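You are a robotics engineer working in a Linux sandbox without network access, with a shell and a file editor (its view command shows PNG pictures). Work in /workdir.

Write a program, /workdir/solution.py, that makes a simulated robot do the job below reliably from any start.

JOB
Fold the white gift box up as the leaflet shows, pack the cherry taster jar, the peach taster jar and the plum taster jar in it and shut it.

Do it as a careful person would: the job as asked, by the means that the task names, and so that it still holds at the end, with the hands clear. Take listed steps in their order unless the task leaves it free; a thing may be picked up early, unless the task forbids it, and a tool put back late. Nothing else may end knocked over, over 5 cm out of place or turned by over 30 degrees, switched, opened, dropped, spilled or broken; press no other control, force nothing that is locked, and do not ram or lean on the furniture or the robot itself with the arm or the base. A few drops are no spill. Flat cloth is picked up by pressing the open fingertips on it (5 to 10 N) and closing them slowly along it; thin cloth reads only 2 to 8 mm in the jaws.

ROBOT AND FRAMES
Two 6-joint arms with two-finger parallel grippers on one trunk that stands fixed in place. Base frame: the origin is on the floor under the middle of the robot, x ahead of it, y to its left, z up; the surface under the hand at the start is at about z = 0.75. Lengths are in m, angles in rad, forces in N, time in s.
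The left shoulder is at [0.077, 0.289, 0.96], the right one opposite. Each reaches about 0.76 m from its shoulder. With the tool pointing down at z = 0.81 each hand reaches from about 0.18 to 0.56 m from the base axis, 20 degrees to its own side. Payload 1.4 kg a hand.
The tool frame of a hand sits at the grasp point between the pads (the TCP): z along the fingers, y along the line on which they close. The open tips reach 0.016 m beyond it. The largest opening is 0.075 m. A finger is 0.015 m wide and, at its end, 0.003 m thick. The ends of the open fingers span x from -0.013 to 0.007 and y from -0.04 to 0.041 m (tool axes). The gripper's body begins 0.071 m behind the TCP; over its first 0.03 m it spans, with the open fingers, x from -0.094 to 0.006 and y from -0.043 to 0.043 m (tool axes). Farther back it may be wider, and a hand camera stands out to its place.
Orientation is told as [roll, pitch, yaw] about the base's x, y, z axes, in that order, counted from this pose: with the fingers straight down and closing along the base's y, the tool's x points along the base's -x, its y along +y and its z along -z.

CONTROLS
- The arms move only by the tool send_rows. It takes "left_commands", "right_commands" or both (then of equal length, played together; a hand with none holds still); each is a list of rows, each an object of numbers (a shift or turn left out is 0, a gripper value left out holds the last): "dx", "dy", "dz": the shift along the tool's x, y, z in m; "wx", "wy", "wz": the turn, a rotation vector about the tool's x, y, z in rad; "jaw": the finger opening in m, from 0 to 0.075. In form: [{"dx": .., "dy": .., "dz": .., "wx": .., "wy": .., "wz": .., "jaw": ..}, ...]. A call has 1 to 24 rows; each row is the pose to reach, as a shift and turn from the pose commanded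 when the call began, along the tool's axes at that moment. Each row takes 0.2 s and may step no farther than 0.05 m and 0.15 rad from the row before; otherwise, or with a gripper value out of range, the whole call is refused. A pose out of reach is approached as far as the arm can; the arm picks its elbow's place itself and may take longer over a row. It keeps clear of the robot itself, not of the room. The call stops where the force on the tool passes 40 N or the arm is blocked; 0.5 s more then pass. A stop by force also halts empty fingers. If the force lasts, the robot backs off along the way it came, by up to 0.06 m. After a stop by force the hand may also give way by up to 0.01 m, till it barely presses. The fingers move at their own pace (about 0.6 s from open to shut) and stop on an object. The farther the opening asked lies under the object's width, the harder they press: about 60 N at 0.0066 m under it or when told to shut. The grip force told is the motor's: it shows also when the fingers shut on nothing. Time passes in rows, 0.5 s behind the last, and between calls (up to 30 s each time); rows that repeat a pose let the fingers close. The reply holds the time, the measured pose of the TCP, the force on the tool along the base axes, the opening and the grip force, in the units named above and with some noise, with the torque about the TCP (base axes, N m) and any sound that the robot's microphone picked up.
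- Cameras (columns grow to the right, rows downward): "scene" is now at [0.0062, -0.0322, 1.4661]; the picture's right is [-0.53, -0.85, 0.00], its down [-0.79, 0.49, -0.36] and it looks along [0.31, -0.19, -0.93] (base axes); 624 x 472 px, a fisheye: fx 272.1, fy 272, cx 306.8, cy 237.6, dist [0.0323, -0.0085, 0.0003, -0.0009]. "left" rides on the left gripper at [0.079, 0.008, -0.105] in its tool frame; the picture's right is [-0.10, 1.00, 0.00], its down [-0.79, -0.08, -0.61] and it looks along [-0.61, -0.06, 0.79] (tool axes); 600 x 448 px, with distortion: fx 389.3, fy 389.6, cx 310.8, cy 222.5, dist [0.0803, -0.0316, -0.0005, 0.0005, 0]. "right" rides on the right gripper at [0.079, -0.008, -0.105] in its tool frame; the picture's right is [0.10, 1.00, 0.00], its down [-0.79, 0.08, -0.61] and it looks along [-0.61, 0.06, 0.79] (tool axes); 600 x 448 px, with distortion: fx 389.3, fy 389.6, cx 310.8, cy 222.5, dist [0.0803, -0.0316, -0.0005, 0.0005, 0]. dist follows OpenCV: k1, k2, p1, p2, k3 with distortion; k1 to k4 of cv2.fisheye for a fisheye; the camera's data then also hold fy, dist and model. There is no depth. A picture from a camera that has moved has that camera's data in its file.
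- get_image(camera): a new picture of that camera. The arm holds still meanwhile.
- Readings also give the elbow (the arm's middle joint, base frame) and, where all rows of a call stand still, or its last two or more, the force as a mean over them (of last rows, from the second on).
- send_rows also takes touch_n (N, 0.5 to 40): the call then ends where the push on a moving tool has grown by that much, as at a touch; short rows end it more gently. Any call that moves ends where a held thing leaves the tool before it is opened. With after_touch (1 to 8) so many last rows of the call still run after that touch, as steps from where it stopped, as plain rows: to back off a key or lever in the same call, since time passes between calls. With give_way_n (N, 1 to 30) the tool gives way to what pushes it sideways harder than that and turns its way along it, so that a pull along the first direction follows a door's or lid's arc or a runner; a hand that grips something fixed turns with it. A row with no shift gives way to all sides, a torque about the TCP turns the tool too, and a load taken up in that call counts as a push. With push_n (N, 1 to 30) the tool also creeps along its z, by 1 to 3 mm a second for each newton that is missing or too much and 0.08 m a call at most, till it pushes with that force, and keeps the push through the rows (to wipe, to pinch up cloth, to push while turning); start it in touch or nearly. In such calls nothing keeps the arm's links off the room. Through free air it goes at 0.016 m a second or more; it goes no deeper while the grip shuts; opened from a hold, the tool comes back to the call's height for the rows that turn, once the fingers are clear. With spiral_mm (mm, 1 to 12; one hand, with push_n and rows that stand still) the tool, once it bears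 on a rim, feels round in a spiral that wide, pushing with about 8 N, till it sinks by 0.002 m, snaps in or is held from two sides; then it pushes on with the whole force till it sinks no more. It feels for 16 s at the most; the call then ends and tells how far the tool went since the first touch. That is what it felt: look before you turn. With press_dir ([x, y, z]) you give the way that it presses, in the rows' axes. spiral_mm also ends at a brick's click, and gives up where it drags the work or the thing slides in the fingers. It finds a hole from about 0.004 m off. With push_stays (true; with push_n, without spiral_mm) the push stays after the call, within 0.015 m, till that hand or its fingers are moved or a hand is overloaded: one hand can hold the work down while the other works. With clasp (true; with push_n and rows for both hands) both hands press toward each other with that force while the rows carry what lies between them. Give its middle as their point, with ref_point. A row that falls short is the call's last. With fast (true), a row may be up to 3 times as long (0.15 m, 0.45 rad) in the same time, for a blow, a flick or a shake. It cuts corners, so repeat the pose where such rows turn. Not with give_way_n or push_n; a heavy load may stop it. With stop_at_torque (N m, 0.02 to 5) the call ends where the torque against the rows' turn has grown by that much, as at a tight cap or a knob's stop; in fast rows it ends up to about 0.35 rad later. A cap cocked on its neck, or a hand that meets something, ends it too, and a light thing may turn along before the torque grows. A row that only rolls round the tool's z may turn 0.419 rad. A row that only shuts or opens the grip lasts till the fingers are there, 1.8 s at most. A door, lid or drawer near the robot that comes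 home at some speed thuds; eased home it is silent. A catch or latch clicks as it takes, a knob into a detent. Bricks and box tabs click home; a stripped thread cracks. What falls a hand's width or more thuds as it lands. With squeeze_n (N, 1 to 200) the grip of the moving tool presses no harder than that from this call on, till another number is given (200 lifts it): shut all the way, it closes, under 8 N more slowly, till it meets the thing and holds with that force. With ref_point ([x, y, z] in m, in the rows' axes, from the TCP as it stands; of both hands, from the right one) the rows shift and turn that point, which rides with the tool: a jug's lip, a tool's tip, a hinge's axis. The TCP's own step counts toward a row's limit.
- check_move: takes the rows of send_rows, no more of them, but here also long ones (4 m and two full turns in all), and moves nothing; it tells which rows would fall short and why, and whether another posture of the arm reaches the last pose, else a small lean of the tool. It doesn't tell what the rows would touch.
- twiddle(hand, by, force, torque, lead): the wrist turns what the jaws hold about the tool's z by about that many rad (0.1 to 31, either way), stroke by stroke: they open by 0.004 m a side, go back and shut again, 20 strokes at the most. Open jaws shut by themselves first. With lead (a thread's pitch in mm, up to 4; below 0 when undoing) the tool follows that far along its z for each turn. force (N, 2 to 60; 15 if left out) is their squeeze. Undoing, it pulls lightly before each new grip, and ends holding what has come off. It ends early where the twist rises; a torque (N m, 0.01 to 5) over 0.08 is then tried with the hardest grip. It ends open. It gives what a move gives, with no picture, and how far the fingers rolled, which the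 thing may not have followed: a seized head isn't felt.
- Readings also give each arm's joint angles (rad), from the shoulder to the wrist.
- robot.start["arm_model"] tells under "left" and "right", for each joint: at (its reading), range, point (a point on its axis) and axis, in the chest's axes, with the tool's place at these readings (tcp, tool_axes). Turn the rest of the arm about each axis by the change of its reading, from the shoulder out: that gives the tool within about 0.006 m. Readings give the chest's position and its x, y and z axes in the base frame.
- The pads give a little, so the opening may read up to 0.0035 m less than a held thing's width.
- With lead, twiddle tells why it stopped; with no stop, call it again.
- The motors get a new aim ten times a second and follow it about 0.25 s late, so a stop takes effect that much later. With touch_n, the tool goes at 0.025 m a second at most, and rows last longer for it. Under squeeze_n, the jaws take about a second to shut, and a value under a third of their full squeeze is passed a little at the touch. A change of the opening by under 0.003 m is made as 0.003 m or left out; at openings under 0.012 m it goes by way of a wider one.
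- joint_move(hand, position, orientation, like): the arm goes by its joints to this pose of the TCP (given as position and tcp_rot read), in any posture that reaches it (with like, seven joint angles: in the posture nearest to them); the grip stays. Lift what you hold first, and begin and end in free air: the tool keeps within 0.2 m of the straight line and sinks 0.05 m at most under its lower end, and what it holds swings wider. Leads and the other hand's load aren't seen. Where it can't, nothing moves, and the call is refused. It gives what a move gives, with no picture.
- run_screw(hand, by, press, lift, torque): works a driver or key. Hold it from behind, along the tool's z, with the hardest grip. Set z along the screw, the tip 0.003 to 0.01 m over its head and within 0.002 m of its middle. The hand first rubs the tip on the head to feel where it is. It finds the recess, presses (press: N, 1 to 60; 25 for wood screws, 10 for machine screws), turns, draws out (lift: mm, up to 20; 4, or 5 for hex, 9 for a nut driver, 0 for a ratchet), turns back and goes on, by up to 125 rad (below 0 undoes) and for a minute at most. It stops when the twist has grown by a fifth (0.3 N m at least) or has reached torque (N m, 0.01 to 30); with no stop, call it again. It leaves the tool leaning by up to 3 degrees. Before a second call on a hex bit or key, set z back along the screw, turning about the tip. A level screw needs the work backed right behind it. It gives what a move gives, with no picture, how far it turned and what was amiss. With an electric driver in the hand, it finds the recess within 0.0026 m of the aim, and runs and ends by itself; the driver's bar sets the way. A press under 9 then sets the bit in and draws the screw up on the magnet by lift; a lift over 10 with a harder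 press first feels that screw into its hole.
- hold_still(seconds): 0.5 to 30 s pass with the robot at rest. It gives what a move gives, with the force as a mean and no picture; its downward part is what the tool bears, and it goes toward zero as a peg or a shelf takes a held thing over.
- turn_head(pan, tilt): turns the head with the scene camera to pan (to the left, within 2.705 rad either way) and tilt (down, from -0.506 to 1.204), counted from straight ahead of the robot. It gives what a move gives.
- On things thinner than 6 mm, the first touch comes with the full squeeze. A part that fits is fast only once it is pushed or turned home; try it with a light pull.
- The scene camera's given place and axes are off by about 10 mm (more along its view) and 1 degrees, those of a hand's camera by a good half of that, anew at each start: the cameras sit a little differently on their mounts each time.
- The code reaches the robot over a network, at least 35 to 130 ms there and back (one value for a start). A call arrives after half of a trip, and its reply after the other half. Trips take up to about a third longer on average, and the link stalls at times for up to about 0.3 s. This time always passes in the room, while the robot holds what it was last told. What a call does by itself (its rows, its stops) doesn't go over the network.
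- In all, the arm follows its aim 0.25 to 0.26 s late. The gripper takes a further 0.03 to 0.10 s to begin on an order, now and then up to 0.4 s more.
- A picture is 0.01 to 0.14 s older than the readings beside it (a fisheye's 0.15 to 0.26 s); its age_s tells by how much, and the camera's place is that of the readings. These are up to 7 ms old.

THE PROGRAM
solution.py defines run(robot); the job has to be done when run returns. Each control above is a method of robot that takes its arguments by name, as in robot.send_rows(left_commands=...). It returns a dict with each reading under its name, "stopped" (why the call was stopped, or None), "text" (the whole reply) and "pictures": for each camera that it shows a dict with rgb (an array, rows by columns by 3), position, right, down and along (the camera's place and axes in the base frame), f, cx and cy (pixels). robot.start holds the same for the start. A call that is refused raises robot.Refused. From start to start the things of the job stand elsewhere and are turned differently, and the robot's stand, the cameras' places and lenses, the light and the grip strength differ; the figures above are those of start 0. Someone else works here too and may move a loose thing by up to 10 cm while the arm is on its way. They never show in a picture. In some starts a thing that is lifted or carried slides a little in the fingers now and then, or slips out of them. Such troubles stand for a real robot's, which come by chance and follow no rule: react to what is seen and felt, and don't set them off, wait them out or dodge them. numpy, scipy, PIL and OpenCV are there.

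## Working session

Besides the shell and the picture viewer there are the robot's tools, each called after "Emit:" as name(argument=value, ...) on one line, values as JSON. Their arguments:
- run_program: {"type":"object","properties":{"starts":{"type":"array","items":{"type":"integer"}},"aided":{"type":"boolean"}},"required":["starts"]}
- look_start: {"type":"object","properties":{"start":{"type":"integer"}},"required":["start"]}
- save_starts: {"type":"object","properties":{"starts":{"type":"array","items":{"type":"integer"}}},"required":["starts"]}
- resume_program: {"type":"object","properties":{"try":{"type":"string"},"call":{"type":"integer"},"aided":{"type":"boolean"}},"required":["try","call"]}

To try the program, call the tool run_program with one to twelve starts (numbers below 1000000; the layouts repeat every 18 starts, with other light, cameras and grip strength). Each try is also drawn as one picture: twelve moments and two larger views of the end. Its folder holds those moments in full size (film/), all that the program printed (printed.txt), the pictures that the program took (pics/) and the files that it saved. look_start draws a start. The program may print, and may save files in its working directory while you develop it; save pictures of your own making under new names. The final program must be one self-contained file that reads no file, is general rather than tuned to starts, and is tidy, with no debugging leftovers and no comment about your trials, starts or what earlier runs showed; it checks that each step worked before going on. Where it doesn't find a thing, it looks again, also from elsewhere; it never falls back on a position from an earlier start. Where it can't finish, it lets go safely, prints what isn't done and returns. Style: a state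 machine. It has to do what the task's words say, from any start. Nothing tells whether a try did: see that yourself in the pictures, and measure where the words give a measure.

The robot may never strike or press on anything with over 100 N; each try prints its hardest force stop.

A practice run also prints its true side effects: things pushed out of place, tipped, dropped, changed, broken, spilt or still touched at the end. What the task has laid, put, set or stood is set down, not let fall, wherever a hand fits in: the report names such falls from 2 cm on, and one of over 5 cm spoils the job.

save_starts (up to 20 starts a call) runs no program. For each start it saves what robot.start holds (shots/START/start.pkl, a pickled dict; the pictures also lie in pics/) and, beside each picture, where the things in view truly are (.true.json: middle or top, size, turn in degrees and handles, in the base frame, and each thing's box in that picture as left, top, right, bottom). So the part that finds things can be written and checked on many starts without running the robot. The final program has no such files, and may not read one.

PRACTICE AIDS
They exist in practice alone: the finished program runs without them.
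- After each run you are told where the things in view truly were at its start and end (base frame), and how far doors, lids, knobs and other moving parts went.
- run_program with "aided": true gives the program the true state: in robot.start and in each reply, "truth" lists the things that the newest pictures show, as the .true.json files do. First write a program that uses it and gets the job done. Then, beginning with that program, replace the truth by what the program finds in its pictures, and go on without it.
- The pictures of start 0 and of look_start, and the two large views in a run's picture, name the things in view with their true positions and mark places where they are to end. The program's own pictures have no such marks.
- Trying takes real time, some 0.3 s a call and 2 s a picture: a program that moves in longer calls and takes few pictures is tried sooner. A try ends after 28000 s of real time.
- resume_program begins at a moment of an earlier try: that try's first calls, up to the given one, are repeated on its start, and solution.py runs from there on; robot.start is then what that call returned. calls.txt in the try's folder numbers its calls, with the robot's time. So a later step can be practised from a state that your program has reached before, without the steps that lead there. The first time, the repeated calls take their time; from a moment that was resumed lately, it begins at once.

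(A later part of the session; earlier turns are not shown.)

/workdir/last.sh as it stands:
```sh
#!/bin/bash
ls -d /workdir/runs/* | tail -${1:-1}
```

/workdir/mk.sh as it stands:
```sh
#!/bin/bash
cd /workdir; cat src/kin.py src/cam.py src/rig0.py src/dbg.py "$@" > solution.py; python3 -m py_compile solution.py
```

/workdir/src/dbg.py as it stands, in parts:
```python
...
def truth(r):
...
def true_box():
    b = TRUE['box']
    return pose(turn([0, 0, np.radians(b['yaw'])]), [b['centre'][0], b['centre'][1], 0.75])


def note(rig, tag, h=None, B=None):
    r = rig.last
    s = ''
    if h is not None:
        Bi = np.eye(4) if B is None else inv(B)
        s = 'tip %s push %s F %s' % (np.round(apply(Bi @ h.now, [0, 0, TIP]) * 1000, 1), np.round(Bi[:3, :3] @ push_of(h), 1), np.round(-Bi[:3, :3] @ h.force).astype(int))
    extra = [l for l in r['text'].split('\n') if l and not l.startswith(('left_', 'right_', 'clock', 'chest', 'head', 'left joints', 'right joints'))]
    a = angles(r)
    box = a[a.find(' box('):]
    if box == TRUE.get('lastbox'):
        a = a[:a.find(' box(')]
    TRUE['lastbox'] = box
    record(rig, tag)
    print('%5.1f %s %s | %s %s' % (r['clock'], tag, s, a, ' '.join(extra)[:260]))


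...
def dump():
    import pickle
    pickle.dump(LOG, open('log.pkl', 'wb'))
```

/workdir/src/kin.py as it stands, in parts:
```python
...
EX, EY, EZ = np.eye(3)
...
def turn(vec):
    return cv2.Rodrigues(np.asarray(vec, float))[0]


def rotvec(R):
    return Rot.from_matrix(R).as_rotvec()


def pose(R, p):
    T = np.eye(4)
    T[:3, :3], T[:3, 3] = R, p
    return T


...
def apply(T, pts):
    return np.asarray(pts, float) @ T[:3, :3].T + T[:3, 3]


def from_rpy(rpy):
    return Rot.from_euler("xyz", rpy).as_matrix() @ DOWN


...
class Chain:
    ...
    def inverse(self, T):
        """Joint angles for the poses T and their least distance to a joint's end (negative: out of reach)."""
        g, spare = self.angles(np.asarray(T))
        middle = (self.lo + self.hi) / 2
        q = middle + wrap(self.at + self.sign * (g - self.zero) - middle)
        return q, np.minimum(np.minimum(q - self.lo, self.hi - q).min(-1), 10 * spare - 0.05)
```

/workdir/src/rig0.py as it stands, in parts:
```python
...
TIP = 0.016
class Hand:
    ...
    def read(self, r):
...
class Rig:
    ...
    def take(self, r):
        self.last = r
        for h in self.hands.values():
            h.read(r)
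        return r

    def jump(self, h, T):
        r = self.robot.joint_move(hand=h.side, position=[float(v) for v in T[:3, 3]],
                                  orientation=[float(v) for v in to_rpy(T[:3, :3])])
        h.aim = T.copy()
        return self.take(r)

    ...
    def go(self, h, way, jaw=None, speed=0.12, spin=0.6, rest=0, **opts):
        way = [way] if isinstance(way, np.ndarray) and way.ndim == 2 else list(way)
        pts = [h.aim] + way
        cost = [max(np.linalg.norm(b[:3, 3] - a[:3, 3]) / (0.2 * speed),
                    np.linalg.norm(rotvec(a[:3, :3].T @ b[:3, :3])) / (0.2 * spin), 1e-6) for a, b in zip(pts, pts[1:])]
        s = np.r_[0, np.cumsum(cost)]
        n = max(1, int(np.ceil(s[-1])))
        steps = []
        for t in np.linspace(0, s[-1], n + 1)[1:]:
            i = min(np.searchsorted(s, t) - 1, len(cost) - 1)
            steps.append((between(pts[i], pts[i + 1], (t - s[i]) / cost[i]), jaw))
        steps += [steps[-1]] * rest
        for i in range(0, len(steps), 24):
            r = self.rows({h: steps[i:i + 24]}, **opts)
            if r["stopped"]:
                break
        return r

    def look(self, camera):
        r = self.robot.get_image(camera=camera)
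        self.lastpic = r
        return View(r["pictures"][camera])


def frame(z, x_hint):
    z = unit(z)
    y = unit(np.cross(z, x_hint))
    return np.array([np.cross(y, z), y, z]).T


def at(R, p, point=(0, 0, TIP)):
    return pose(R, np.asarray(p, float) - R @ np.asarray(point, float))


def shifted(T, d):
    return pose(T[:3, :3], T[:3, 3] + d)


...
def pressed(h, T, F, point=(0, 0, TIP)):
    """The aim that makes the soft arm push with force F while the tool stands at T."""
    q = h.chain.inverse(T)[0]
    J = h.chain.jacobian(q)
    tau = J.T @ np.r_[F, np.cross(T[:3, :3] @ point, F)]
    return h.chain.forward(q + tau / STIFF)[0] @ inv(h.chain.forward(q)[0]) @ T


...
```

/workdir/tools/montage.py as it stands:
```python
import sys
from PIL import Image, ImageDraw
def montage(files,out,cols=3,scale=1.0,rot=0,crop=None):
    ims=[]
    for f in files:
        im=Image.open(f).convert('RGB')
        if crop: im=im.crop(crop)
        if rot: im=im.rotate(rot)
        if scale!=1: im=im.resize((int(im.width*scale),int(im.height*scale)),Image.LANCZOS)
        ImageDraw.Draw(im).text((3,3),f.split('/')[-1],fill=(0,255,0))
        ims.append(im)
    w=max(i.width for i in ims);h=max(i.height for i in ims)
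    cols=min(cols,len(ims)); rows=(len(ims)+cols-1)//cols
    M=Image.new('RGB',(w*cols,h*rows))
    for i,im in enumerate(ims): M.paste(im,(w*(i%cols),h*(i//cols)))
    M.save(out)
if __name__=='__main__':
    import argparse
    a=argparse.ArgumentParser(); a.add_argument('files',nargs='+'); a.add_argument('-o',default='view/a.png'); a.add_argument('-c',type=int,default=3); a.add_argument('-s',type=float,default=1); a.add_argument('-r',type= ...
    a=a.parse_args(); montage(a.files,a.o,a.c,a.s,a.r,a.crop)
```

```bash
cd /workdir; d=$(./last.sh); cut -c1-260 $d/printed.txt | head -24; python3 tools/montage.py $(ls $d/pics/*_left.png | tail -n +2) -c 4 -s 0.75
```

```text
(array([ 0.9  ,  0.86 ,  1.593,  0.038,  1.362, -0.425]), np.float64(1.0864973292111413))
  8.6 hold tip [70.1  6.9  9.3] push [ -2.4   1.  -18.3] F [ -3   2 -18] |  box(0.388 0.210 0.751 y-102 t0) 
(array([-0.282,  0.605,  1.968,  0.654,  1.414, -0.498]), np.float64(0.8820564612635076))
 12.3 down tip [-153.1  -76.5   -0. ] push [ 0.1 -0.2 -3.1] F [ 1 -4 -1] |  
 14.9 edge tip [-135.2  -77.9    0.5] push [ 6.1 -0.3 -2.1] F [ 8 -1 -2] |  box(0.388 0.210 0.751 y-101 t0) 
 16.2 lift 0 tip [-135.7  -78.2    0.6] push [ 4.4 -0.1 -0.4] F [5 1 0] |  
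 17.2 lift 5 tip [-135.   -79.1    1. ] push [ 4.1 -0.   1.6] F [5 0 1] |  box(0.387 0.210 0.751 y-101 t0) 
 18.2 lift 10 tip [-134.8  -79.4    5.2] push [4.2 0.  1.8] F [ 4 -1  1] | lfe=5 
 19.4 lift 20 tip [-115.5  -85.6   15.2] push [0.9 0.1 0.1] F [ 1 -2  1] |  
 20.6 lift 30 tip [-112.6  -85.9   21.2] push [0.3 0.1 0.8] F [ 1 -1  1] |  
 22.0 lift 45 tip [-107.9  -84.6   29.2] push [-0.1  0.1  1. ] F [1 2 2] |  
 23.9 off tip [-148.2  -78.1   42.8] push [-0.1  0.  -0.1] F [-1  1  1] |  
 25.5 low tip [-147.   -77.1   11.6] push [ 0.  -0.2 -1.4] F [0 0 0] |  
 27.5 fold 60 tip [-106.5  -77.8   25.7] push [ 0.3  0.  -0.2] F [ 1 -2  0] |  
 28.9 off tip [-139.1  -77.2   21. ] push [ 0.  -0.1 -1.1] F [-1  1 -1] |  
 31.1 fold 90 tip [-91.  -79.1  30.6] push [ 0.2  0.2 -0.4] F [ 1 -1  3] |  
 32.7 off tip [-138.1  -77.6   19.7] push [-0.1 -0.1  0.3] F [-1  1  1] |  
 35.1 fold 120 tip [-78.1 -79.   25.8] push [ 0.4  0.2 -0.4] F [ 1 -1  0] |  
 36.9 off tip [-137.6  -77.2   19.3] push [-0.2 -0.2  0.7] F [ 0  1 -1] |  
 39.8 fold 150 tip [-66.6 -77.7  18.2] push [ 0.5 -0.  -1.4] F [1 0 0] |  
 41.8 off tip [-137.7  -77.2   20.8] push [-0.1 -0.2 -0.3] F [-1  2 -1] |  
 52.4 later  |  
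(array([ 0.314,  0.099,  2.776,  0.09 ,  1.589, -1.468]), np.float64(0.27845595608092566))
 58.1 down tip [ -44.6 -130.    -0.9] push [-0.3  0.3 -2.4] F [-1  0 -2] |  
```

```bash
cd /workdir; cat > exp/e4.py <<'EOF'
def run(robot):
    rig=Rig(robot); L,R=rig.left,rig.right
    rig.take(robot.turn_head(pan=0.4,tilt=1.2))
    truth(robot.start)
    B=true_box(); Rb=B[:3,:3]
    P=lambda x,y,z: apply(B,np.array([x,y,z])/1000)
    rig.jump(L,pose(from_rpy([0,0,0]),[0.28,0.40,0.95]))
    RR=Rb@frame([-0.8,0.1,-1],[1,0,0])
    T=at(RR,P(70,10,3))
    rig.jump(R,shifted(T,[0,0,0.08])); rig.go(R,shifted(T,[0,0,0.015]),jaw=0)
    rig.go(R,[T,pressed(R,T,[0,0,-22])],speed=0.05,rest=1); note(rig,'hold',R,B)
    for name,hinge,out,length,hint in (('ear',[-90,-78,1.5],[-1,0,0],47,[0,-1,0]),('front',[-45,-51.5,1.5],[0,-1,0],61,[-1,0,0])):
        out=np.array(out,float); hinge=np.array(hinge)
        RL=Rb@frame(-out*0.35-EZ,hint); jaw=0.03
        pt=np.array([0,-np.sign(RL[2,1])*jaw/2,TIP])
        def tipat(r,a,dz=0,pt=pt):
            a=np.radians(a); return at(RL,P(*(hinge+r*(out*np.cos(a)+EZ*np.sin(a))+EZ*dz)),pt)
        rad=lambda a: Rb@(out*np.cos(np.radians(a))+EZ*np.sin(np.radians(a)))
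        T=tipat(length+10,0,-1.5)
        rig.jump(L,shifted(T,[0,0,0.08])); rig.go(L,shifted(T,[0,0,0.015]),jaw=jaw); rig.look('scene'); rig.look('left')
        rig.go(L,[T,pressed(L,T,[0,0,-2.5],pt)],speed=0.05,rest=1); note(rig,'down',L,B)
        rig.go(L,[shifted(tipat(length-8,0,-1.5),[0,0,-0.003])],speed=0.03,rest=1); note(rig,'slide',L,B)
        T=tipat(length,0,-1.5)
        rig.go(L,[pressed(L,T,-2*EZ-10*rad(0),pt)],speed=0.03,rest=1); note(rig,'edge',L,B)
        rig.look('left')
        for a in (0,10,20,35,50):
            rig.go(L,pressed(L,tipat(length,a,-1.5),-(10-a*0.08)*rad(a),pt),speed=0.04,rest=1); note(rig,'lift %d'%a,L,B)
        rig.look('left')
        rig.go(L,tipat(length+45,30),speed=0.05,rest=1); note(rig,'off',L,B)
        z=np.array([0,0,TIP])
        rig.go(L,tipat(length+10,5,0,z),jaw=0,speed=0.05,rest=1); note(rig,'low',L,B)
        for top in (60,90,120,150) if name=='ear' else (60,90,120):
            rig.go(L,[tipat(length-18,a,0,z) for a in np.linspace(10,top,8)],speed=0.05,rest=1); note(rig,'fold %d'%top,L,B)
            rig.go(L,[tipat(length-18,a,0,z) for a in np.linspace(top,20,8)]+[tipat(length+5,10,0,z)],speed=0.08,rest=1); note(rig,'off',L,B)
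        rig.take(robot.hold_still(seconds=10)); note(rig,'later')
        rig.look('scene');rig.look('left')
        rig.go(L,shifted(L.aim,[0,0,0.08]))
    dump()
EOF
./mk.sh exp/e4.py
```

```text
(no output)
```

Emit:
run_program(starts=[1], aided=true)

```text
start 1: the program ran to its end; ended at 101 s after 59 calls; force stops 0; side effects: jam box is still touched; picture: runs/012_start1/film.png
truly, at the start (base frame, m): white gift box middle [0.388, 0.21, 0.751], turned -102.0 degrees; cherry taster jar middle [0.422, -0.252, 0.773], turned 51.0 degrees; white gift box inside top [0.392, 0.209, 0.753], turned -102.0 degrees; peach taster jar middle [0.359, -0.202, 0.773], turned 51.0 degrees; plum taster jar middle [0.297, -0.152, 0.773], turned 51.0 degrees; white gift box front wall middle [0.308, 0.226, 0.751], turned to 0.0 degrees (shut 90.0, open 0.0); white gift box right front ear middle [0.286, 0.116, 0.751], turned to -0.0 degrees (shut 90.0, open 0.0); white gift box right outer wall middle [0.363, 0.088, 0.751], turned to -0.0 degrees (shut 90.0, open 0.0); white gift box back wall middle [0.468, 0.193, 0.751], turned to -0.0 degrees (shut 90.0, open 0.0); white gift box right wall top middle [0.356, 0.055, 0.751], turned to -0.0 degrees (shut 90.0, open 0.0); white gift box right back ear middle [0.444, 0.083, 0.751], turned to 0.0 degrees (shut 90.0, open 0.0); white gift box left front ear middle [0.332, 0.336, 0.751], turned to -0.0 degrees (shut 90.0, open 0.0); white gift box left outer wall middle [0.413, 0.331, 0.751], turned to -0.0 degrees (shut 90.0, open 0.0); white gift box right inner wall middle [0.349, 0.023, 0.751], turned to -0.0 degrees (shut 90.0, open 0.0); taster jar tray middle [0.359, -0.202, 0.755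], turned 51.0 degrees; white gift box left back ear middle [0.489, 0.303, 0.751], turned to 0.0 degrees (shut 90.0, open 0.0)
truly, at the end (base frame, m): white gift box middle [0.387, 0.197, 0.751], turned -92.0 degrees; white gift box inside top [0.391, 0.197, 0.753], turned -92.0 degrees; plum taster jar middle [0.297, -0.152, 0.773], turned 51.0 degrees; white gift box right outer wall middle [0.383, 0.073, 0.752], turned to 0.0 degrees (shut 90.0, open 0.0); white gift box right wall top middle [0.381, 0.039, 0.752], turned to -0.0 degrees (shut 90.0, open 0.0); white gift box right back ear middle [0.463, 0.081, 0.752], turned to 0.0 degrees (shut 90.0, open 0.0); white gift box right front ear middle [0.302, 0.087, 0.752], turned to 0.0 degrees (shut 90.0, open 0.0); white gift box back wall middle [0.469, 0.194, 0.751], turned to -0.0 degrees (shut 90.0, open 0.0); white gift box front wall middle [0.305, 0.2, 0.752], turned to 0.0 degrees (shut 90.0, open 0.0); white gift box left front ear middle [0.311, 0.312, 0.752], turned to 0.1 degrees (shut 90.0, open 0.0); white gift box right inner wall middle [0.38, 0.006, 0.752], turned to 0.0 degrees (shut 90.0, open 0.0); white gift box left outer wall middle [0.392, 0.321, 0.752], turned to 0.0 degrees (shut 90.0, open 0.0); white gift box right lid wing middle [0.546, 0.087, 0.752], turned to 0.0 degrees (shut 90.0, open 0.0); white gift box lid middle [0.549, 0.191, 0.751], turned to 0.0 degrees (shut 90.0, open 0.0); white gift box left back ear middle [0.472, 0.306, 0.752], turned to 0.0 degrees (shut 90.0, open 0.0); white gift box left lid wing middle [0.553, 0.295, 0.752], turned to 0.0 degrees (shut 90.0, open 0.0)
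truly, parts that move: white gift box front wall turns from 90 (shut) to 0 (open) degrees: 0 at the start, 0 to 0 on the way, 0 at the end; white gift box right front ear turns from 90 (shut) to 0 (open) degrees: -0 at the start, -0 to -0 on the way, 0 at the end; white gift box right outer wall turns from 90 (shut) to 0 (open) degrees: -0 at the start, -0 to -0 on the way, 0 at the end; white gift box back wall turns from 90 (shut) to 0 (open) degrees: -0 at the start, -0 to -0 on the way, -0 at the end; white gift box right wall top turns from 90 (shut) to 0 (open) degrees: -0 at the start, -0 to -0 on the way, -0 at the end; white gift box right back ear turns from 90 (shut) to 0 (open) degrees: 0 at the start, 0 to 0 on the way, 0 at the end; white gift box left front ear turns from 90 (shut) to 0 (open) degrees: -0 at the start, -0 to 0.1 on the way, 0.1 at the end; white gift box left outer wall turns from 90 (shut) to 0 (open) degrees: -0 at the start, -0 to -0 on the way, 0 at the end
 tip [-148.4  -77.5    8. ] push [ 0.3 -0.1 -1.1] F [ 0  0 -1] |  stops so far: 1
 29.2 fold 60 tip [-107.2  -78.3   25.2] push [0.3 0.1 0.3] F [ 1 -2  1] |  stops so far: 1
 30.6 off tip [-141.1  -76.8   12.4] push [ 0.1 -0.2 -0.9] F [-1  1 -2] |  stops so far: 1
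 32.8 fold 90 tip [-91.2 -79.1  29.9] push [ 0.2  0.1 -0.1] F [ 2 -1  1] |  stops so far: 1
 34.4 off tip [-140.4  -77.3   11.3] push [-0.2 -0.2  0.2] F [-2  1  0] |  stops so far: 1
 36.8 fold 120 tip [-77.4 -78.9  24.9] push [ 0.2  0.2 -0. ] F [ 1 -1  1] |  stops so far: 1
 38.6 off tip [-139.9  -77.9   10.5] push [-0.4 -0.1  1.1] F [-1  1  0] |  box(0.381 0.196 0.751 y-91 t0) stops so far: 1
 41.4 fold 150 tip [-66.8 -77.3  17.7] push [ 0.5 -0.1 -1.2] F [ 1  0 -1] |  stops so far: 1
 43.4 off tip [-140.1  -77.6   11.7] push [-0.2 -0.2  0.1] F [-2  2 -1] |  stops so far: 1
 54.0 later  |  stops so far: 1
 59.8 down tip [ -45.6 -108.8    6.7] push [-1.6  3.  -9. ] F [ -1   2 -10] |  box(0.381 0.196 0.752 y-91 t0) stops so far: 1
 61.6 slide tip [ -47.7 -103.6    6.2] push [ -6.5  12.3 -28. ] F [ -6  10 -26] |  box(0.385 0.197 0.752 y-91 t0) stops so far: 1
 65.4 edge tip [-35.1 -19.9  48.8] push [-0.3  0.9 -0.4] F [0 0 2] |  box(0.387 0.196 0.751 y-92 t0) stops so far: 1
 66.5 lift 0 tip [-35.2 -12.4  54.9] push [-0.1  0.1 -0.2] F [ 1 -1  0] |  stops so far: 1
 67.8 lift 10 tip [-36.8 -25.4  55.7] push [ 0.1 -0.3  0.4] F [-1  0  5] |  stops so far: 1
 69.0 lift 20 tip [-36.9 -37.4  55.4] push [ 0.3 -0.8  1.1] F [-2 -4  3] |  stops so far: 1
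 70.1 lift 35 tip [-37.7 -51.6  56. ] push [ 0.2  0.1 -0.2] F [1 0 1] |  stops so far: 1
 71.1 lift 50 tip [-38.4 -59.8  56.9] push [ 0.   0.2 -0.5] F [-1 -1  1] |  stops so far: 1
 73.4 off tip [ -45.5 -127.4   59.9] push [ 0.4 -1.2  2.2] F [ 0 -1 -1] |  stops so far: 1
 75.4 low tip [ -45.1 -122.5    9.2] push [-1.8  3.1 -6.9] F [ 0  0 -1] |  stops so far: 1
 77.7 fold 60 tip [-45.8 -74.9  37.5] push [ 0.4 -0.5  1.5] F [-1  0  1] |  box(0.387 0.197 0.751 y-92 t0) stops so far: 1
 79.2 off tip [ -44.8 -116.7   12.7] push [-0.3  0.3 -0.2] F [ 1 -1  0] |  stops so far: 1
 81.8 fold 90 tip [-44.2 -53.7  44. ] push [-0.   0.2 -0.3] F [-1  3  1] |  stops so far: 1
 83.6 off tip [ -44.  -116.3   11.6] push [ 0.7 -1.5  3.7] F [ 1 -2  0] |  stops so far: 1
 86.6 fold 120 tip [-43.8 -31.8  38.8] push [-0.3  1.  -1.9] F [0 2 0] |  stops so far: 1
 88.8 off tip [ -45.1 -116.3   12.7] push [ 0.1 -0.4  1.2] F [ 0 -2  0] |  stops so far: 1
 99.4 later  |  stops so far: 1
```

```bash
cd /workdir; d=$(./last.sh); cut -c1-260 $d/printed.txt | head -24; python3 tools/montage.py $(ls $d/pics/*_left.png | tail -n +2) -c 4 -s 0.75
```

```text
 10.1 hold tip [62.7  9.1 16.2] push [0. 0. 0.] F [-1 -1 -1] |  box(0.389 0.212 0.752 y-102 t0) stops so far: 1 stopped in row 20 (right hand): the arm was blocked (hand on something outside); the commanded pose is now the measured one
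 13.8 down tip [-135.2  -76.6    5.8] push [ 0.6 -0.1 -3.2] F [ 0  0 -4] |  box(0.389 0.212 0.751 y-102 t0) stops so far: 1
 15.4 slide tip [-126.7  -74.4    5.1] push [ 2.5  0.1 -3.3] F [ 3 -1 -3] |  stops so far: 1
 17.8 edge tip [-75.1 -94.3  15.9] push [ 1.1 -0.1 -0.6] F [ 0  3 -1] |  box(0.381 0.195 0.751 y-91 t0) stops so far: 1
 18.9 lift 0 tip [-71.6 -97.1  19. ] push [ 0.5  0.2 -0.1] F [1 0 0] |  stops so far: 1
 19.9 lift 10 tip [-74.  -96.3  21.1] push [-0.7  0.3  1.2] F [1 1 2] |  stops so far: 1
 20.9 lift 20 tip [-78.7 -92.6  24.9] push [-0.6  0.1  1.1] F [ 1 -1  1] |  stops so far: 1
 22.1 lift 35 tip [-85.2 -88.5  30.4] push [-0.5  0.1  0.8] F [ 1 -1  1] |  stops so far: 1
 23.1 lift 50 tip [-89.2 -83.2  37.3] push [-0.  -0.  -0.1] F [ 2 -1  1] |  stops so far: 1
 25.4 off tip [-154.6  -76.7   53.2] push [-0.1 -0.2 -0.6] F [-2  1 -1] |  stops so far: 1
 27.2 low tip [-148.4  -77.5    8. ] push [ 0.3 -0.1 -1.1] F [ 0  0 -1] |  stops so far: 1
 29.2 fold 60 tip [-107.2  -78.3   25.2] push [0.3 0.1 0.3] F [ 1 -2  1] |  stops so far: 1
 30.6 off tip [-141.1  -76.8   12.4] push [ 0.1 -0.2 -0.9] F [-1  1 -2] |  stops so far: 1
 32.8 fold 90 tip [-91.2 -79.1  29.9] push [ 0.2  0.1 -0.1] F [ 2 -1  1] |  stops so far: 1
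 34.4 off tip [-140.4  -77.3   11.3] push [-0.2 -0.2  0.2] F [-2  1  0] |  stops so far: 1
 36.8 fold 120 tip [-77.4 -78.9  24.9] push [ 0.2  0.2 -0. ] F [ 1 -1  1] |  stops so far: 1
 38.6 off tip [-139.9  -77.9   10.5] push [-0.4 -0.1  1.1] F [-1  1  0] |  box(0.381 0.196 0.751 y-91 t0) stops so far: 1
 41.4 fold 150 tip [-66.8 -77.3  17.7] push [ 0.5 -0.1 -1.2] F [ 1  0 -1] |  stops so far: 1
 43.4 off tip [-140.1  -77.6   11.7] push [-0.2 -0.2  0.1] F [-2  2 -1] |  stops so far: 1
 54.0 later  |  stops so far: 1
 59.8 down tip [ -45.6 -108.8    6.7] push [-1.6  3.  -9. ] F [ -1   2 -10] |  box(0.381 0.196 0.752 y-91 t0) stops so far: 1
 61.6 slide tip [ -47.7 -103.6    6.2] push [ -6.5  12.3 -28. ] F [ -6  10 -26] |  box(0.385 0.197 0.752 y-91 t0) stops so far: 1
 65.4 edge tip [-35.1 -19.9  48.8] push [-0.3  0.9 -0.4] F [0 0 2] |  box(0.387 0.196 0.751 y-92 t0) stops so far: 1
 66.5 lift 0 tip [-35.2 -12.4  54.9] push [-0.1  0.1 -0.2] F [ 1 -1  0] |  stops so far: 1
```

```bash
cd /workdir; sed -i "s/not l.startswith(('left_', 'right_', 'clock',/not l.startswith(('stops so', 'left_', 'right_', 'clock',/" src/dbg.py; cat > exp/e5.py <<'EOF'
def run(robot):
    rig=Rig(robot); L,R=rig.left,rig.right
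    rig.take(robot.turn_head(pan=0.4,tilt=1.2))
    truth(robot.start)
    B=true_box(); Rb=B[:3,:3]
    P=lambda x,y,z: apply(B,np.array([x,y,z])/1000)
    for name,hinge,out,length,hint in (('front',[-45,-51.5,3],[0,-1,0],61,[-1,0,0]),):
        out=np.array(out,float); hinge=np.array(hinge); ax=Rb@np.cross(out,EZ)
        R0=Rb@frame(-EZ,hint); s=np.sign(R0[:,1]@(Rb@out))
        A=P(*(hinge-out*5))
        def hand(a,gap,dz=0):
            return at(turn(ax*np.radians(a))@R0,A+EZ*dz/1000,[0,-s*gap/2,TIP]), np.array([0,-s*gap/2,TIP])
        T,pt=hand(-3,0.075)
        rig.jump(L,shifted(T,[0,0,0.06])); rig.go(L,shifted(T,[0,0,0.012]),jaw=0.075); rig.look('left')
        T,pt=hand(-6,0.075)
        rig.go(L,[T,pressed(L,T,[0,0,-11],pt)],speed=0.05,rest=1); note(rig,'down',L,B)
        T,pt=hand(-6,0.066)
        rig.go(L,pressed(L,T,[0,0,-11],pt),jaw=0.05,squeeze_n=6,rest=4); note(rig,'squeeze %.4f %.1f'%(L.gap,L.grip),L,B)
        rig.look('left')
        for a in (5,20,35,48):
            T,pt=hand(a,0.066); rig.go(L,pressed(L,T,[0,0,-11],pt),spin=0.5); note(rig,'turn %d %.4f %.1f'%(a,L.gap,L.grip),L,B)
        rig.look('left')
        T,pt=hand(48,0.075); rig.go(L,pressed(L,T,[0,0,-6],pt),jaw=0.075,rest=2,squeeze_n=200); note(rig,'open',L,B)
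        rig.go(L,shifted(T,[0,0,0.06])); note(rig,'up',L,B)
        RR=Rb@frame([-0.7,0.0,-1],[1,0,0])
        T=at(RR,P(70,30,3))
        rig.go(L,hand(0,0.075,80)[0],jaw=0)
        rig.jump(R,shifted(T,[0,0,0.08])); rig.go(R,shifted(T,[0,0,0.015]),jaw=0)
        rig.go(R,[T,pressed(R,T,[0,0,-8])],speed=0.08,rest=1); note(rig,'hold',R,B)
        rig.look('scene'); B=true_box()
        RL=Rb@frame(-out*0.3-EZ,hint)
        def tipat(r,a,dz=0):
            a=np.radians(a); return at(RL,P(*(hinge+r*(out*np.cos(a)+EZ*np.sin(a))+EZ*dz)))
        rig.go(L,[tipat(length+15,0,60),tipat(length+15,0,1)]); note(rig,'low',L,B)
        for top in (60,90,120):
            rig.go(L,[tipat(length-12,a) for a in np.linspace(0,top,8)],speed=0.1,rest=1); note(rig,'fold %d'%top,L,B)
            rig.go(L,[tipat(length-12,a) for a in np.linspace(top,10,8)],speed=0.15,rest=1); note(rig,'off',L,B)
        rig.take(robot.hold_still(seconds=5)); note(rig,'later')
        rig.look('left')
    dump()
EOF
./mk.sh exp/e5.py
```

```text
(no output)
```

Emit:
run_program(starts=[1], aided=true)

```text
start 1: the program crashed; ended at 17 s after 16 calls; force stops 0; side effects: none; picture: runs/013_start1/film.png
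truly, at the start (base frame, m): white gift box middle [0.388, 0.21, 0.751], turned -102.0 degrees; cherry taster jar middle [0.422, -0.252, 0.773], turned 51.0 degrees; white gift box inside top [0.392, 0.209, 0.753], turned -102.0 degrees; peach taster jar middle [0.359, -0.202, 0.773], turned 51.0 degrees; plum taster jar middle [0.297, -0.152, 0.773], turned 51.0 degrees; white gift box front wall middle [0.308, 0.226, 0.751], turned to 0.0 degrees (shut 90.0, open 0.0); white gift box right front ear middle [0.286, 0.116, 0.751], turned to -0.0 degrees (shut 90.0, open 0.0); white gift box right outer wall middle [0.363, 0.088, 0.751], turned to -0.0 degrees (shut 90.0, open 0.0); white gift box back wall middle [0.468, 0.193, 0.751], turned to -0.0 degrees (shut 90.0, open 0.0); white gift box right wall top middle [0.356, 0.055, 0.751], turned to -0.0 degrees (shut 90.0, open 0.0); white gift box right back ear middle [0.444, 0.083, 0.751], turned to 0.0 degrees (shut 90.0, open 0.0); white gift box left front ear middle [0.332, 0.336, 0.751], turned to -0.0 degrees (shut 90.0, open 0.0); white gift box left outer wall middle [0.413, 0.331, 0.751], turned to -0.0 degrees (shut 90.0, open 0.0); white gift box right inner wall middle [0.349, 0.023, 0.751], turned to -0.0 degrees (shut 90.0, open 0.0); taster jar tray middle [0.359, -0.202, 0.755], turned 51.0 degrees; white gift box left back ear middle [0.489, 0.303, 0.751], turned to 0.0 degrees (shut 90.0, open 0.0)
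truly, at the end (base frame, m): white gift box middle [0.399, 0.206, 0.752], turned -102.0 degrees; cherry taster jar middle [0.422, -0.252, 0.773], turned 51.0 degrees; white gift box inside top [0.403, 0.206, 0.753], turned -102.0 degrees; peach taster jar middle [0.359, -0.202, 0.773], turned 51.0 degrees; plum taster jar middle [0.297, -0.152, 0.773], turned 51.0 degrees; white gift box front wall middle [0.319, 0.224, 0.752], turned to 0.0 degrees (shut 90.0, open 0.0); white gift box left front ear middle [0.344, 0.333, 0.752], turned to 0.1 degrees (shut 90.0, open 0.0); white gift box left outer wall middle [0.425, 0.328, 0.752], turned to 0.0 degrees (shut 90.0, open 0.0); white gift box right front ear middle [0.296, 0.113, 0.752], turned to 0.0 degrees (shut 90.0, open 0.0); white gift box left inner wall middle [0.439, 0.393, 0.752], turned to 0.0 degrees (shut 90.0, open 0.0); white gift box back wall middle [0.479, 0.189, 0.752], turned to -0.0 degrees (shut 90.0, open 0.0); white gift box right outer wall middle [0.372, 0.085, 0.752], turned to 0.0 degrees (shut 90.0, open 0.0); white gift box right wall top middle [0.365, 0.052, 0.752], turned to 0.0 degrees (shut 90.0, open 0.0); white gift box right back ear middle [0.454, 0.079, 0.752], turned to 0.0 degrees (shut 90.0, open 0.0); white gift box right inner wall middle [0.358, 0.02, 0.752], turned to 0.0 degrees (shut 90.0, open 0.0); white gift box lid middle [0.558, 0.172, 0.751], turned to 0.0 degrees (shut 90.0, open 0.0)
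truly, parts that move: white gift box front wall turns from 90 (shut) to 0 (open) degrees: 0 at the start, 0 to 0 on the way, 0 at the end; white gift box right front ear turns from 90 (shut) to 0 (open) degrees: -0 at the start, -0 to -0 on the way, 0 at the end; white gift box right outer wall turns from 90 (shut) to 0 (open) degrees: -0 at the start, -0 to -0 on the way, 0 at the end; white gift box back wall turns from 90 (shut) to 0 (open) degrees: -0 at the start, -0 to -0 on the way, -0 at the end; white gift box right wall top turns from 90 (shut) to 0 (open) degrees: -0 at the start, -0 to -0 on the way, 0 at the end; white gift box right back ear turns from 90 (shut) to 0 (open) degrees: 0 at the start, 0 to 0 on the way, 0 at the end; white gift box left front ear turns from 90 (shut) to 0 (open) degrees: -0 at the start, -0 to 0.1 on the way, 0.1 at the end; white gift box left outer wall turns from 90 (shut) to 0 (open) degrees: -0 at the start, -0 to -0 on the way, 0 at the end
  6.1 down tip [-43.7 -86.9   3.1] push [ -1.9   0.6 -18.7] F [  0  -3 -17] |  box(0.388 0.210 0.751 y-102 t0) 
  8.0 squeeze 0.0490 0.2 tip [-43.7 -98.5   0.5] push [ -2.    1.4 -18.8] F [ -1   0 -16] |  
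  9.1 turn 5 0.0490 0.1 tip [-44.  -98.    5.9] push [ -0.2  -0.1 -11. ] F [ -1   4 -11] |  box(0.388 0.210 0.752 y-102 t0) 
 10.1 turn 20 0.0486 0.1 tip [-43.6 -95.3  13.8] push [ 0.4  0.6 -8.2] F [ -1   7 -10] |  
 11.2 turn 35 0.0486 0.1 tip [-42.8 -90.2  21.3] push [ 0.6  2.1 -7.2] F [  1   9 -11] |  
 12.2 turn 48 0.0483 0.1 tip [-42.8 -80.8  26.1] push [ 0.5  2.9 -7.7] F [ -1  10 -10] |  box(0.391 0.208 0.752 y-102 t0) 
 13.7 open tip [-42.7 -86.5  37.6] push [-0.1  2.9 -5. ] F [-1  0 -5] |  box(0.394 0.208 0.752 y-102 t0) 
 14.7 up tip [-42.  -74.5  37.8] push [ 3.6 11.4 17.4] F [-1 -7  1] |  box(0.399 0.206 0.752 y-102 t0) left hand out of reach, approached as far as the arm can: row 2 (row 2: joint 4 at its end (1 is at the shoulder); short by 0.023 m and 0.017 rad)
Traceback (most recent call last):
  File "solution.py", line 371, in run
    rig.jump(R,shifted(T,[0,0,0.08])); rig.go(R,shifted(T,[0,0,0.015]),jaw=0)
    ~~~~~~~~^^^^^^^^^^^^^^^^^^^^^^^^^
  File "solution.py", line 208, in jump
    r = self.robot.joint_move(hand=h.side, position=[float(v) for v in T[:3, 3]],
Refused: it found no way there; nothing moved
```

```bash
cd /workdir; d=$(./last.sh); python3 tools/montage.py $(ls $d/pics/*_left.png | tail -n +2) -c 4 -s 0.75
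```

```text
(no output)
```

```bash
cd /workdir; python3 - <<'EOF'
s=open('src/rig0.py').read()
s=s.replace("        steps += [steps[-1]] * rest\n","        steps += [steps[-1]] * rest\n        m = h.chain.inverse(np.array([T for T, _ in steps]))[1].min()\n        if m < 0.03:\n            print('!! margin', h.side, round(m, 2))\n")
open('src/rig0.py','w').write(s)
EOF
cat > exp/e5.py <<'EOF'
def run(robot):
    rig=Rig(robot); L,R=rig.left,rig.right
    rig.take(robot.turn_head(pan=0.4,tilt=1.2))
    truth(robot.start)
    B=true_box(); Rb=B[:3,:3]
    P=lambda x,y,z: apply(B,np.array([x,y,z])/1000)
    for name,hinge,out,length,hint in (('front',[-45,-51.5,3],[0,-1,0],61,[-1,0,0]),):
        out=np.array(out,float); hinge=np.array(hinge); ax=Rb@np.cross(out,EZ)
        R0=Rb@frame(-EZ,hint); s=np.sign(R0[:,1]@(Rb@out))
        A=P(*(hinge-out*7))
        T=at(turn(ax*np.radians(-2.3))@R0,A,[0,-s*0.0375,TIP])
        rig.jump(L,shifted(T,[0,0,0.06])); rig.go(L,shifted(T,[0,0,0.012]),jaw=0.075); rig.look('left')
        rig.go(L,[T,pressed(L,T,[0,0,-15])],speed=0.05,rest=1); note(rig,'down',L,B)
        T0=L.now.copy(); print('tilt',np.degrees(rotvec(T0[:3,:3]@R0.T)@ax))
        A=apply(T0,[0,-s*0.0375,TIP])
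        def hand(a,gap):
            return at(turn(ax*np.radians(a))@T0[:3,:3],A,[0,-s*gap/2,TIP])
        rig.go(L,pressed(L,hand(0,0.07),[0,0,-15],[0,-s*0.02,TIP]),jaw=0.055,squeeze_n=6,rest=4); note(rig,'squeeze %.4f %.1f'%(L.gap,L.grip),L,B)
        rig.look('left'); gap=L.gap; A=apply(L.now,[0,-s*gap/2,TIP])
        for a in (10,20,35,48):
            rig.go(L,pressed(L,hand(a,gap),[0,0,-12],[0,-s*gap/2,TIP]),spin=0.5); note(rig,'turn %d %.4f %.1f'%(a,L.gap,L.grip),L,B)
        rig.look('left')
        rig.go(L,pressed(L,hand(48,0.075),[0,0,-6],[0,-s*0.0375,TIP]),jaw=0.075,rest=2,squeeze_n=200); note(rig,'open',L,B)
        rig.go(L,[shifted(hand(40,0.075),[0,0,0.03]),shifted(hand(0,0.075),[0,0,0.08])]); note(rig,'up',L,B)
        RR=Rb@frame([-0.6,0.0,-1],[1,0,0])
        T=at(RR,P(75,35,3))
        rig.go(L,shifted(L.aim,Rb@[-0.03,-0.02,0]),jaw=0)
        rig.jump(R,shifted(T,[0,0,0.08])); rig.go(R,shifted(T,[0,0,0.015]),jaw=0)
        rig.go(R,[T,pressed(R,T,[0,0,-8])],speed=0.08,rest=1); note(rig,'hold',R,B)
        rig.look('scene'); truth(rig.lastpic); B=true_box()
        RL=Rb@frame(-out*0.3-EZ,hint); hinge[0]=-70
        def tipat(r,a,dz=0):
            a=np.radians(a); return at(RL,P(*(hinge+r*(out*np.cos(a)+EZ*np.sin(a))+EZ*dz)))
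        rig.go(L,[tipat(length+15,0,60),tipat(length+15,0,1)]); note(rig,'low',L,B)
        for top in (60,90,120):
            rig.go(L,[tipat(length-12,a) for a in np.linspace(0,top,8)],speed=0.1,rest=1); note(rig,'fold %d'%top,L,B)
            rig.go(L,[tipat(length-12,a) for a in np.linspace(top,10,8)],speed=0.15,rest=1); note(rig,'off',L,B)
        rig.take(robot.hold_still(seconds=5)); note(rig,'later')
        rig.look('left')
    dump()
EOF
./mk.sh exp/e5.py
```

```text
(no output)
```

Emit:
run_program(starts=[15], aided=true)

```text
start 15: the program ran to its end; ended at 38 s after 28 calls; force stops 1, the hardest at 44 N; side effects: none; picture: runs/014_start15/film.png
truly, at the start (base frame, m): white gift box middle [0.421, 0.098, 0.751], turned -106.0 degrees; cherry taster jar middle [0.325, -0.253, 0.773], turned -69.0 degrees; white gift box inside top [0.425, 0.097, 0.753], turned -106.0 degrees; peach taster jar middle [0.4, -0.225, 0.773], turned -69.0 degrees; plum taster jar middle [0.475, -0.196, 0.773], turned -69.0 degrees; white gift box right front ear middle [0.312, 0.013, 0.751], turned to -0.0 degrees (shut 90.0, open 0.0); taster jar tray middle [0.4, -0.225, 0.755], turned -69.0 degrees; white gift box front wall middle [0.342, 0.121, 0.751], turned to 0.0 degrees (shut 90.0, open 0.0); white gift box right inner wall middle [0.367, -0.085, 0.751], turned to -0.0 degrees (shut 90.0, open 0.0); white gift box right outer wall middle [0.386, -0.021, 0.751], turned to -0.0 degrees (shut 90.0, open 0.0); white gift box right wall top middle [0.376, -0.053, 0.751], turned to -0.0 degrees (shut 90.0, open 0.0); white gift box right back ear middle [0.466, -0.033, 0.751], turned to 0.0 degrees (shut 90.0, open 0.0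); white gift box left front ear middle [0.375, 0.229, 0.751], turned to -0.0 degrees (shut 90.0, open 0.0); white gift box back wall middle [0.5, 0.075, 0.751], turned to -0.0 degrees (shut 90.0, open 0.0); white gift box left outer wall middle [0.456, 0.217, 0.751], turned to -0.0 degrees (shut 90.0, open 0.0); white gift box right lid wing middle [0.547, -0.048, 0.751], turned to 0.0 degrees (shut 90.0, open 0.0)
truly, at the end (base frame, m): white gift box middle [0.425, 0.101, 0.752], turned -104.0 degrees; cherry taster jar middle [0.325, -0.253, 0.773], turned -69.0 degrees; white gift box inside top [0.428, 0.1, 0.753], turned -104.0 degrees; peach taster jar middle [0.4, -0.225, 0.773], turned -69.0 degrees; plum taster jar middle [0.475, -0.196, 0.773], turned -69.0 degrees; white gift box right outer wall middle [0.394, -0.019, 0.752], turned to 0.3 degrees (shut 90.0, open 0.0); white gift box left front ear middle [0.374, 0.23, 0.752], turned to 0.2 degrees (shut 90.0, open 0.0); white gift box right back ear middle [0.475, -0.028, 0.752], turned to 0.1 degrees (shut 90.0, open 0.0); white gift box front wall middle [0.345, 0.121, 0.752], turned to 0.1 degrees (shut 90.0, open 0.0); white gift box right wall top middle [0.386, -0.052, 0.752], turned to 0.0 degrees (shut 90.0, open 0.0); white gift box back wall middle [0.504, 0.081, 0.752], turned to -0.0 degrees (shut 90.0, open 0.0); white gift box right inner wall middle [0.378, -0.084, 0.752], turned to 0.0 degrees (shut 90.0, open 0.0); white gift box right front ear middle [0.319, 0.012, 0.752], turned to 0.0 degrees (shut 90.0, open 0.0); white gift box left outer wall middle [0.455, 0.221, 0.752], turned to 0.1 degrees (shut 90.0, open 0.0); white gift box right lid wing middle [0.557, -0.04, 0.752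], turned to 0.0 degrees (shut 90.0, open 0.0); white gift box lid middle [0.582, 0.061, 0.752], turned to 0.0 degrees (shut 90.0, open 0.0)
truly, parts that move: white gift box right front ear turns from 90 (shut) to 0 (open) degrees: -0 at the start, -0 to -0 on the way, 0 at the end; white gift box front wall turns from 90 (shut) to 0 (open) degrees: 0 at the start, 0 to 0.1 on the way, 0.1 at the end; white gift box right inner wall turns from 90 (shut) to 0 (open) degrees: -0 at the start, -0 to -0 on the way, 0 at the end; white gift box right outer wall turns from 90 (shut) to 0 (open) degrees: -0 at the start, -0 to 0.3 on the way, 0.3 at the end; white gift box right wall top turns from 90 (shut) to 0 (open) degrees: -0 at the start, -0 to -0 on the way, 0 at the end; white gift box right back ear turns from 90 (shut) to 0 (open) degrees: 0 at the start, 0 to 0.1 on the way, 0.1 at the end; white gift box left front ear turns from 90 (shut) to 0 (open) degrees: -0 at the start, -0 to 0.2 on the way, 0.2 at the end; white gift box back wall turns from 90 (shut) to 0 (open) degrees: -0 at the start, -0 to -0 on the way, -0 at the end
  6.3 down tip [-41.6 -86.6  -0.8] push [ -0.7   0.4 -14.7] F [ -1  -5 -13] |  box(0.421 0.098 0.751 y-106 t0) 
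tilt -1.0297737217334728
  8.4 squeeze 0.0658 3.7 tip [-42.  -88.6  -1.5] push [ -0.   -0.7 -15.4] F [  0   1 -16] |  box(0.419 0.098 0.752 y-106 t0) 
  9.5 turn 10 0.0554 0.0 tip [-42.6 -85.    3.6] push [  0.6  -1.9 -11.5] F [ -1   2 -13] |  box(0.418 0.098 0.752 y-106 t0) 
 10.5 turn 20 0.0554 0.0 tip [-42.5 -83.4   9.8] push [  0.4  -1.8 -11.6] F [  0   5 -11] |  
 11.5 turn 35 0.0551 0.1 tip [-41.8 -79.1  18.3] push [ -0.1  -2.  -12.5] F [ -1   6 -12] |  
!! margin left -0.13
 12.5 turn 48 0.0536 0.1 tip [-39.9 -65.6  20.2] push [2.  2.6 1.8] F [  4  24 -20] |  box(0.429 0.095 0.751 y-105 t0) left hand out of reach, approached as far as the arm can: row 2 (row 2: joint 4 at its end (1 is at the shoulder); short by 0.005 m and 0.052 rad)
!! margin left -0.21
 13.4 open tip [-38.2 -65.8  25.6] push [0.9 0.8 5.1] F [  1  11 -19] |  box(0.438 0.092 0.752 y-104 t0) left hand out of reach, approached as far as the arm can: row 1 (row 1: joint 4 at its end (1 is at the shoulder); short by 0.009 m and 0.017 rad)
!! margin left -0.16
 15.8 up tip [-43.4 -94.5  51.4] push [  4.5 -12.9  37.1] F [-1 -4  2] |  box(0.424 0.101 0.752 y-104 t0) 
 20.7 hold tip [76.6 34.1  4.1] push [-0.7  0.  -8.7] F [-3  4 -9] |  box(0.424 0.101 0.751 y-104 t0) 
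 22.5 low tip [ -69.8 -123.    -3.3] push [0. 0. 0.] F [-1  0  0] |  box(0.425 0.101 0.752 y-104 t0) stopped in row 5 (left hand): the force on the tool passed its limit at 44 N (the readings are from after the stop); the commanded pose is now the measured one
 24.1 fold 60 tip [-70.6 -75.9  43.3] push [-0.1 -1.5  3.8] F [-1  1  0] |  
 25.3 off tip [-68.1 -97.   12.9] push [-1.1  0.2  0.2] F [ 0  0 -1] |  
 27.1 fold 90 tip [-70.  -50.9  52.3] push [-0.5 -0.6  1.6] F [0 2 0] |  
 28.5 off tip [-69.6 -96.1  13. ] push [-0.8 -0.4  1.4] F [0 0 0] |  
 30.5 fold 120 tip [-69.3 -27.3  46. ] push [-0.6 -0.4  1. ] F [0 2 0] |  
 32.1 off tip [-67.1 -98.3  11.8] push [-1.  -0.2  1. ] F [ 0  0 -1] |  
 37.7 later  |
```

```bash
cd /workdir; d=$(./last.sh); python3 tools/montage.py $(ls $d/pics/*_left.png | tail -n +2) -c 4 -s 0.75
```

```text
(no output)
```

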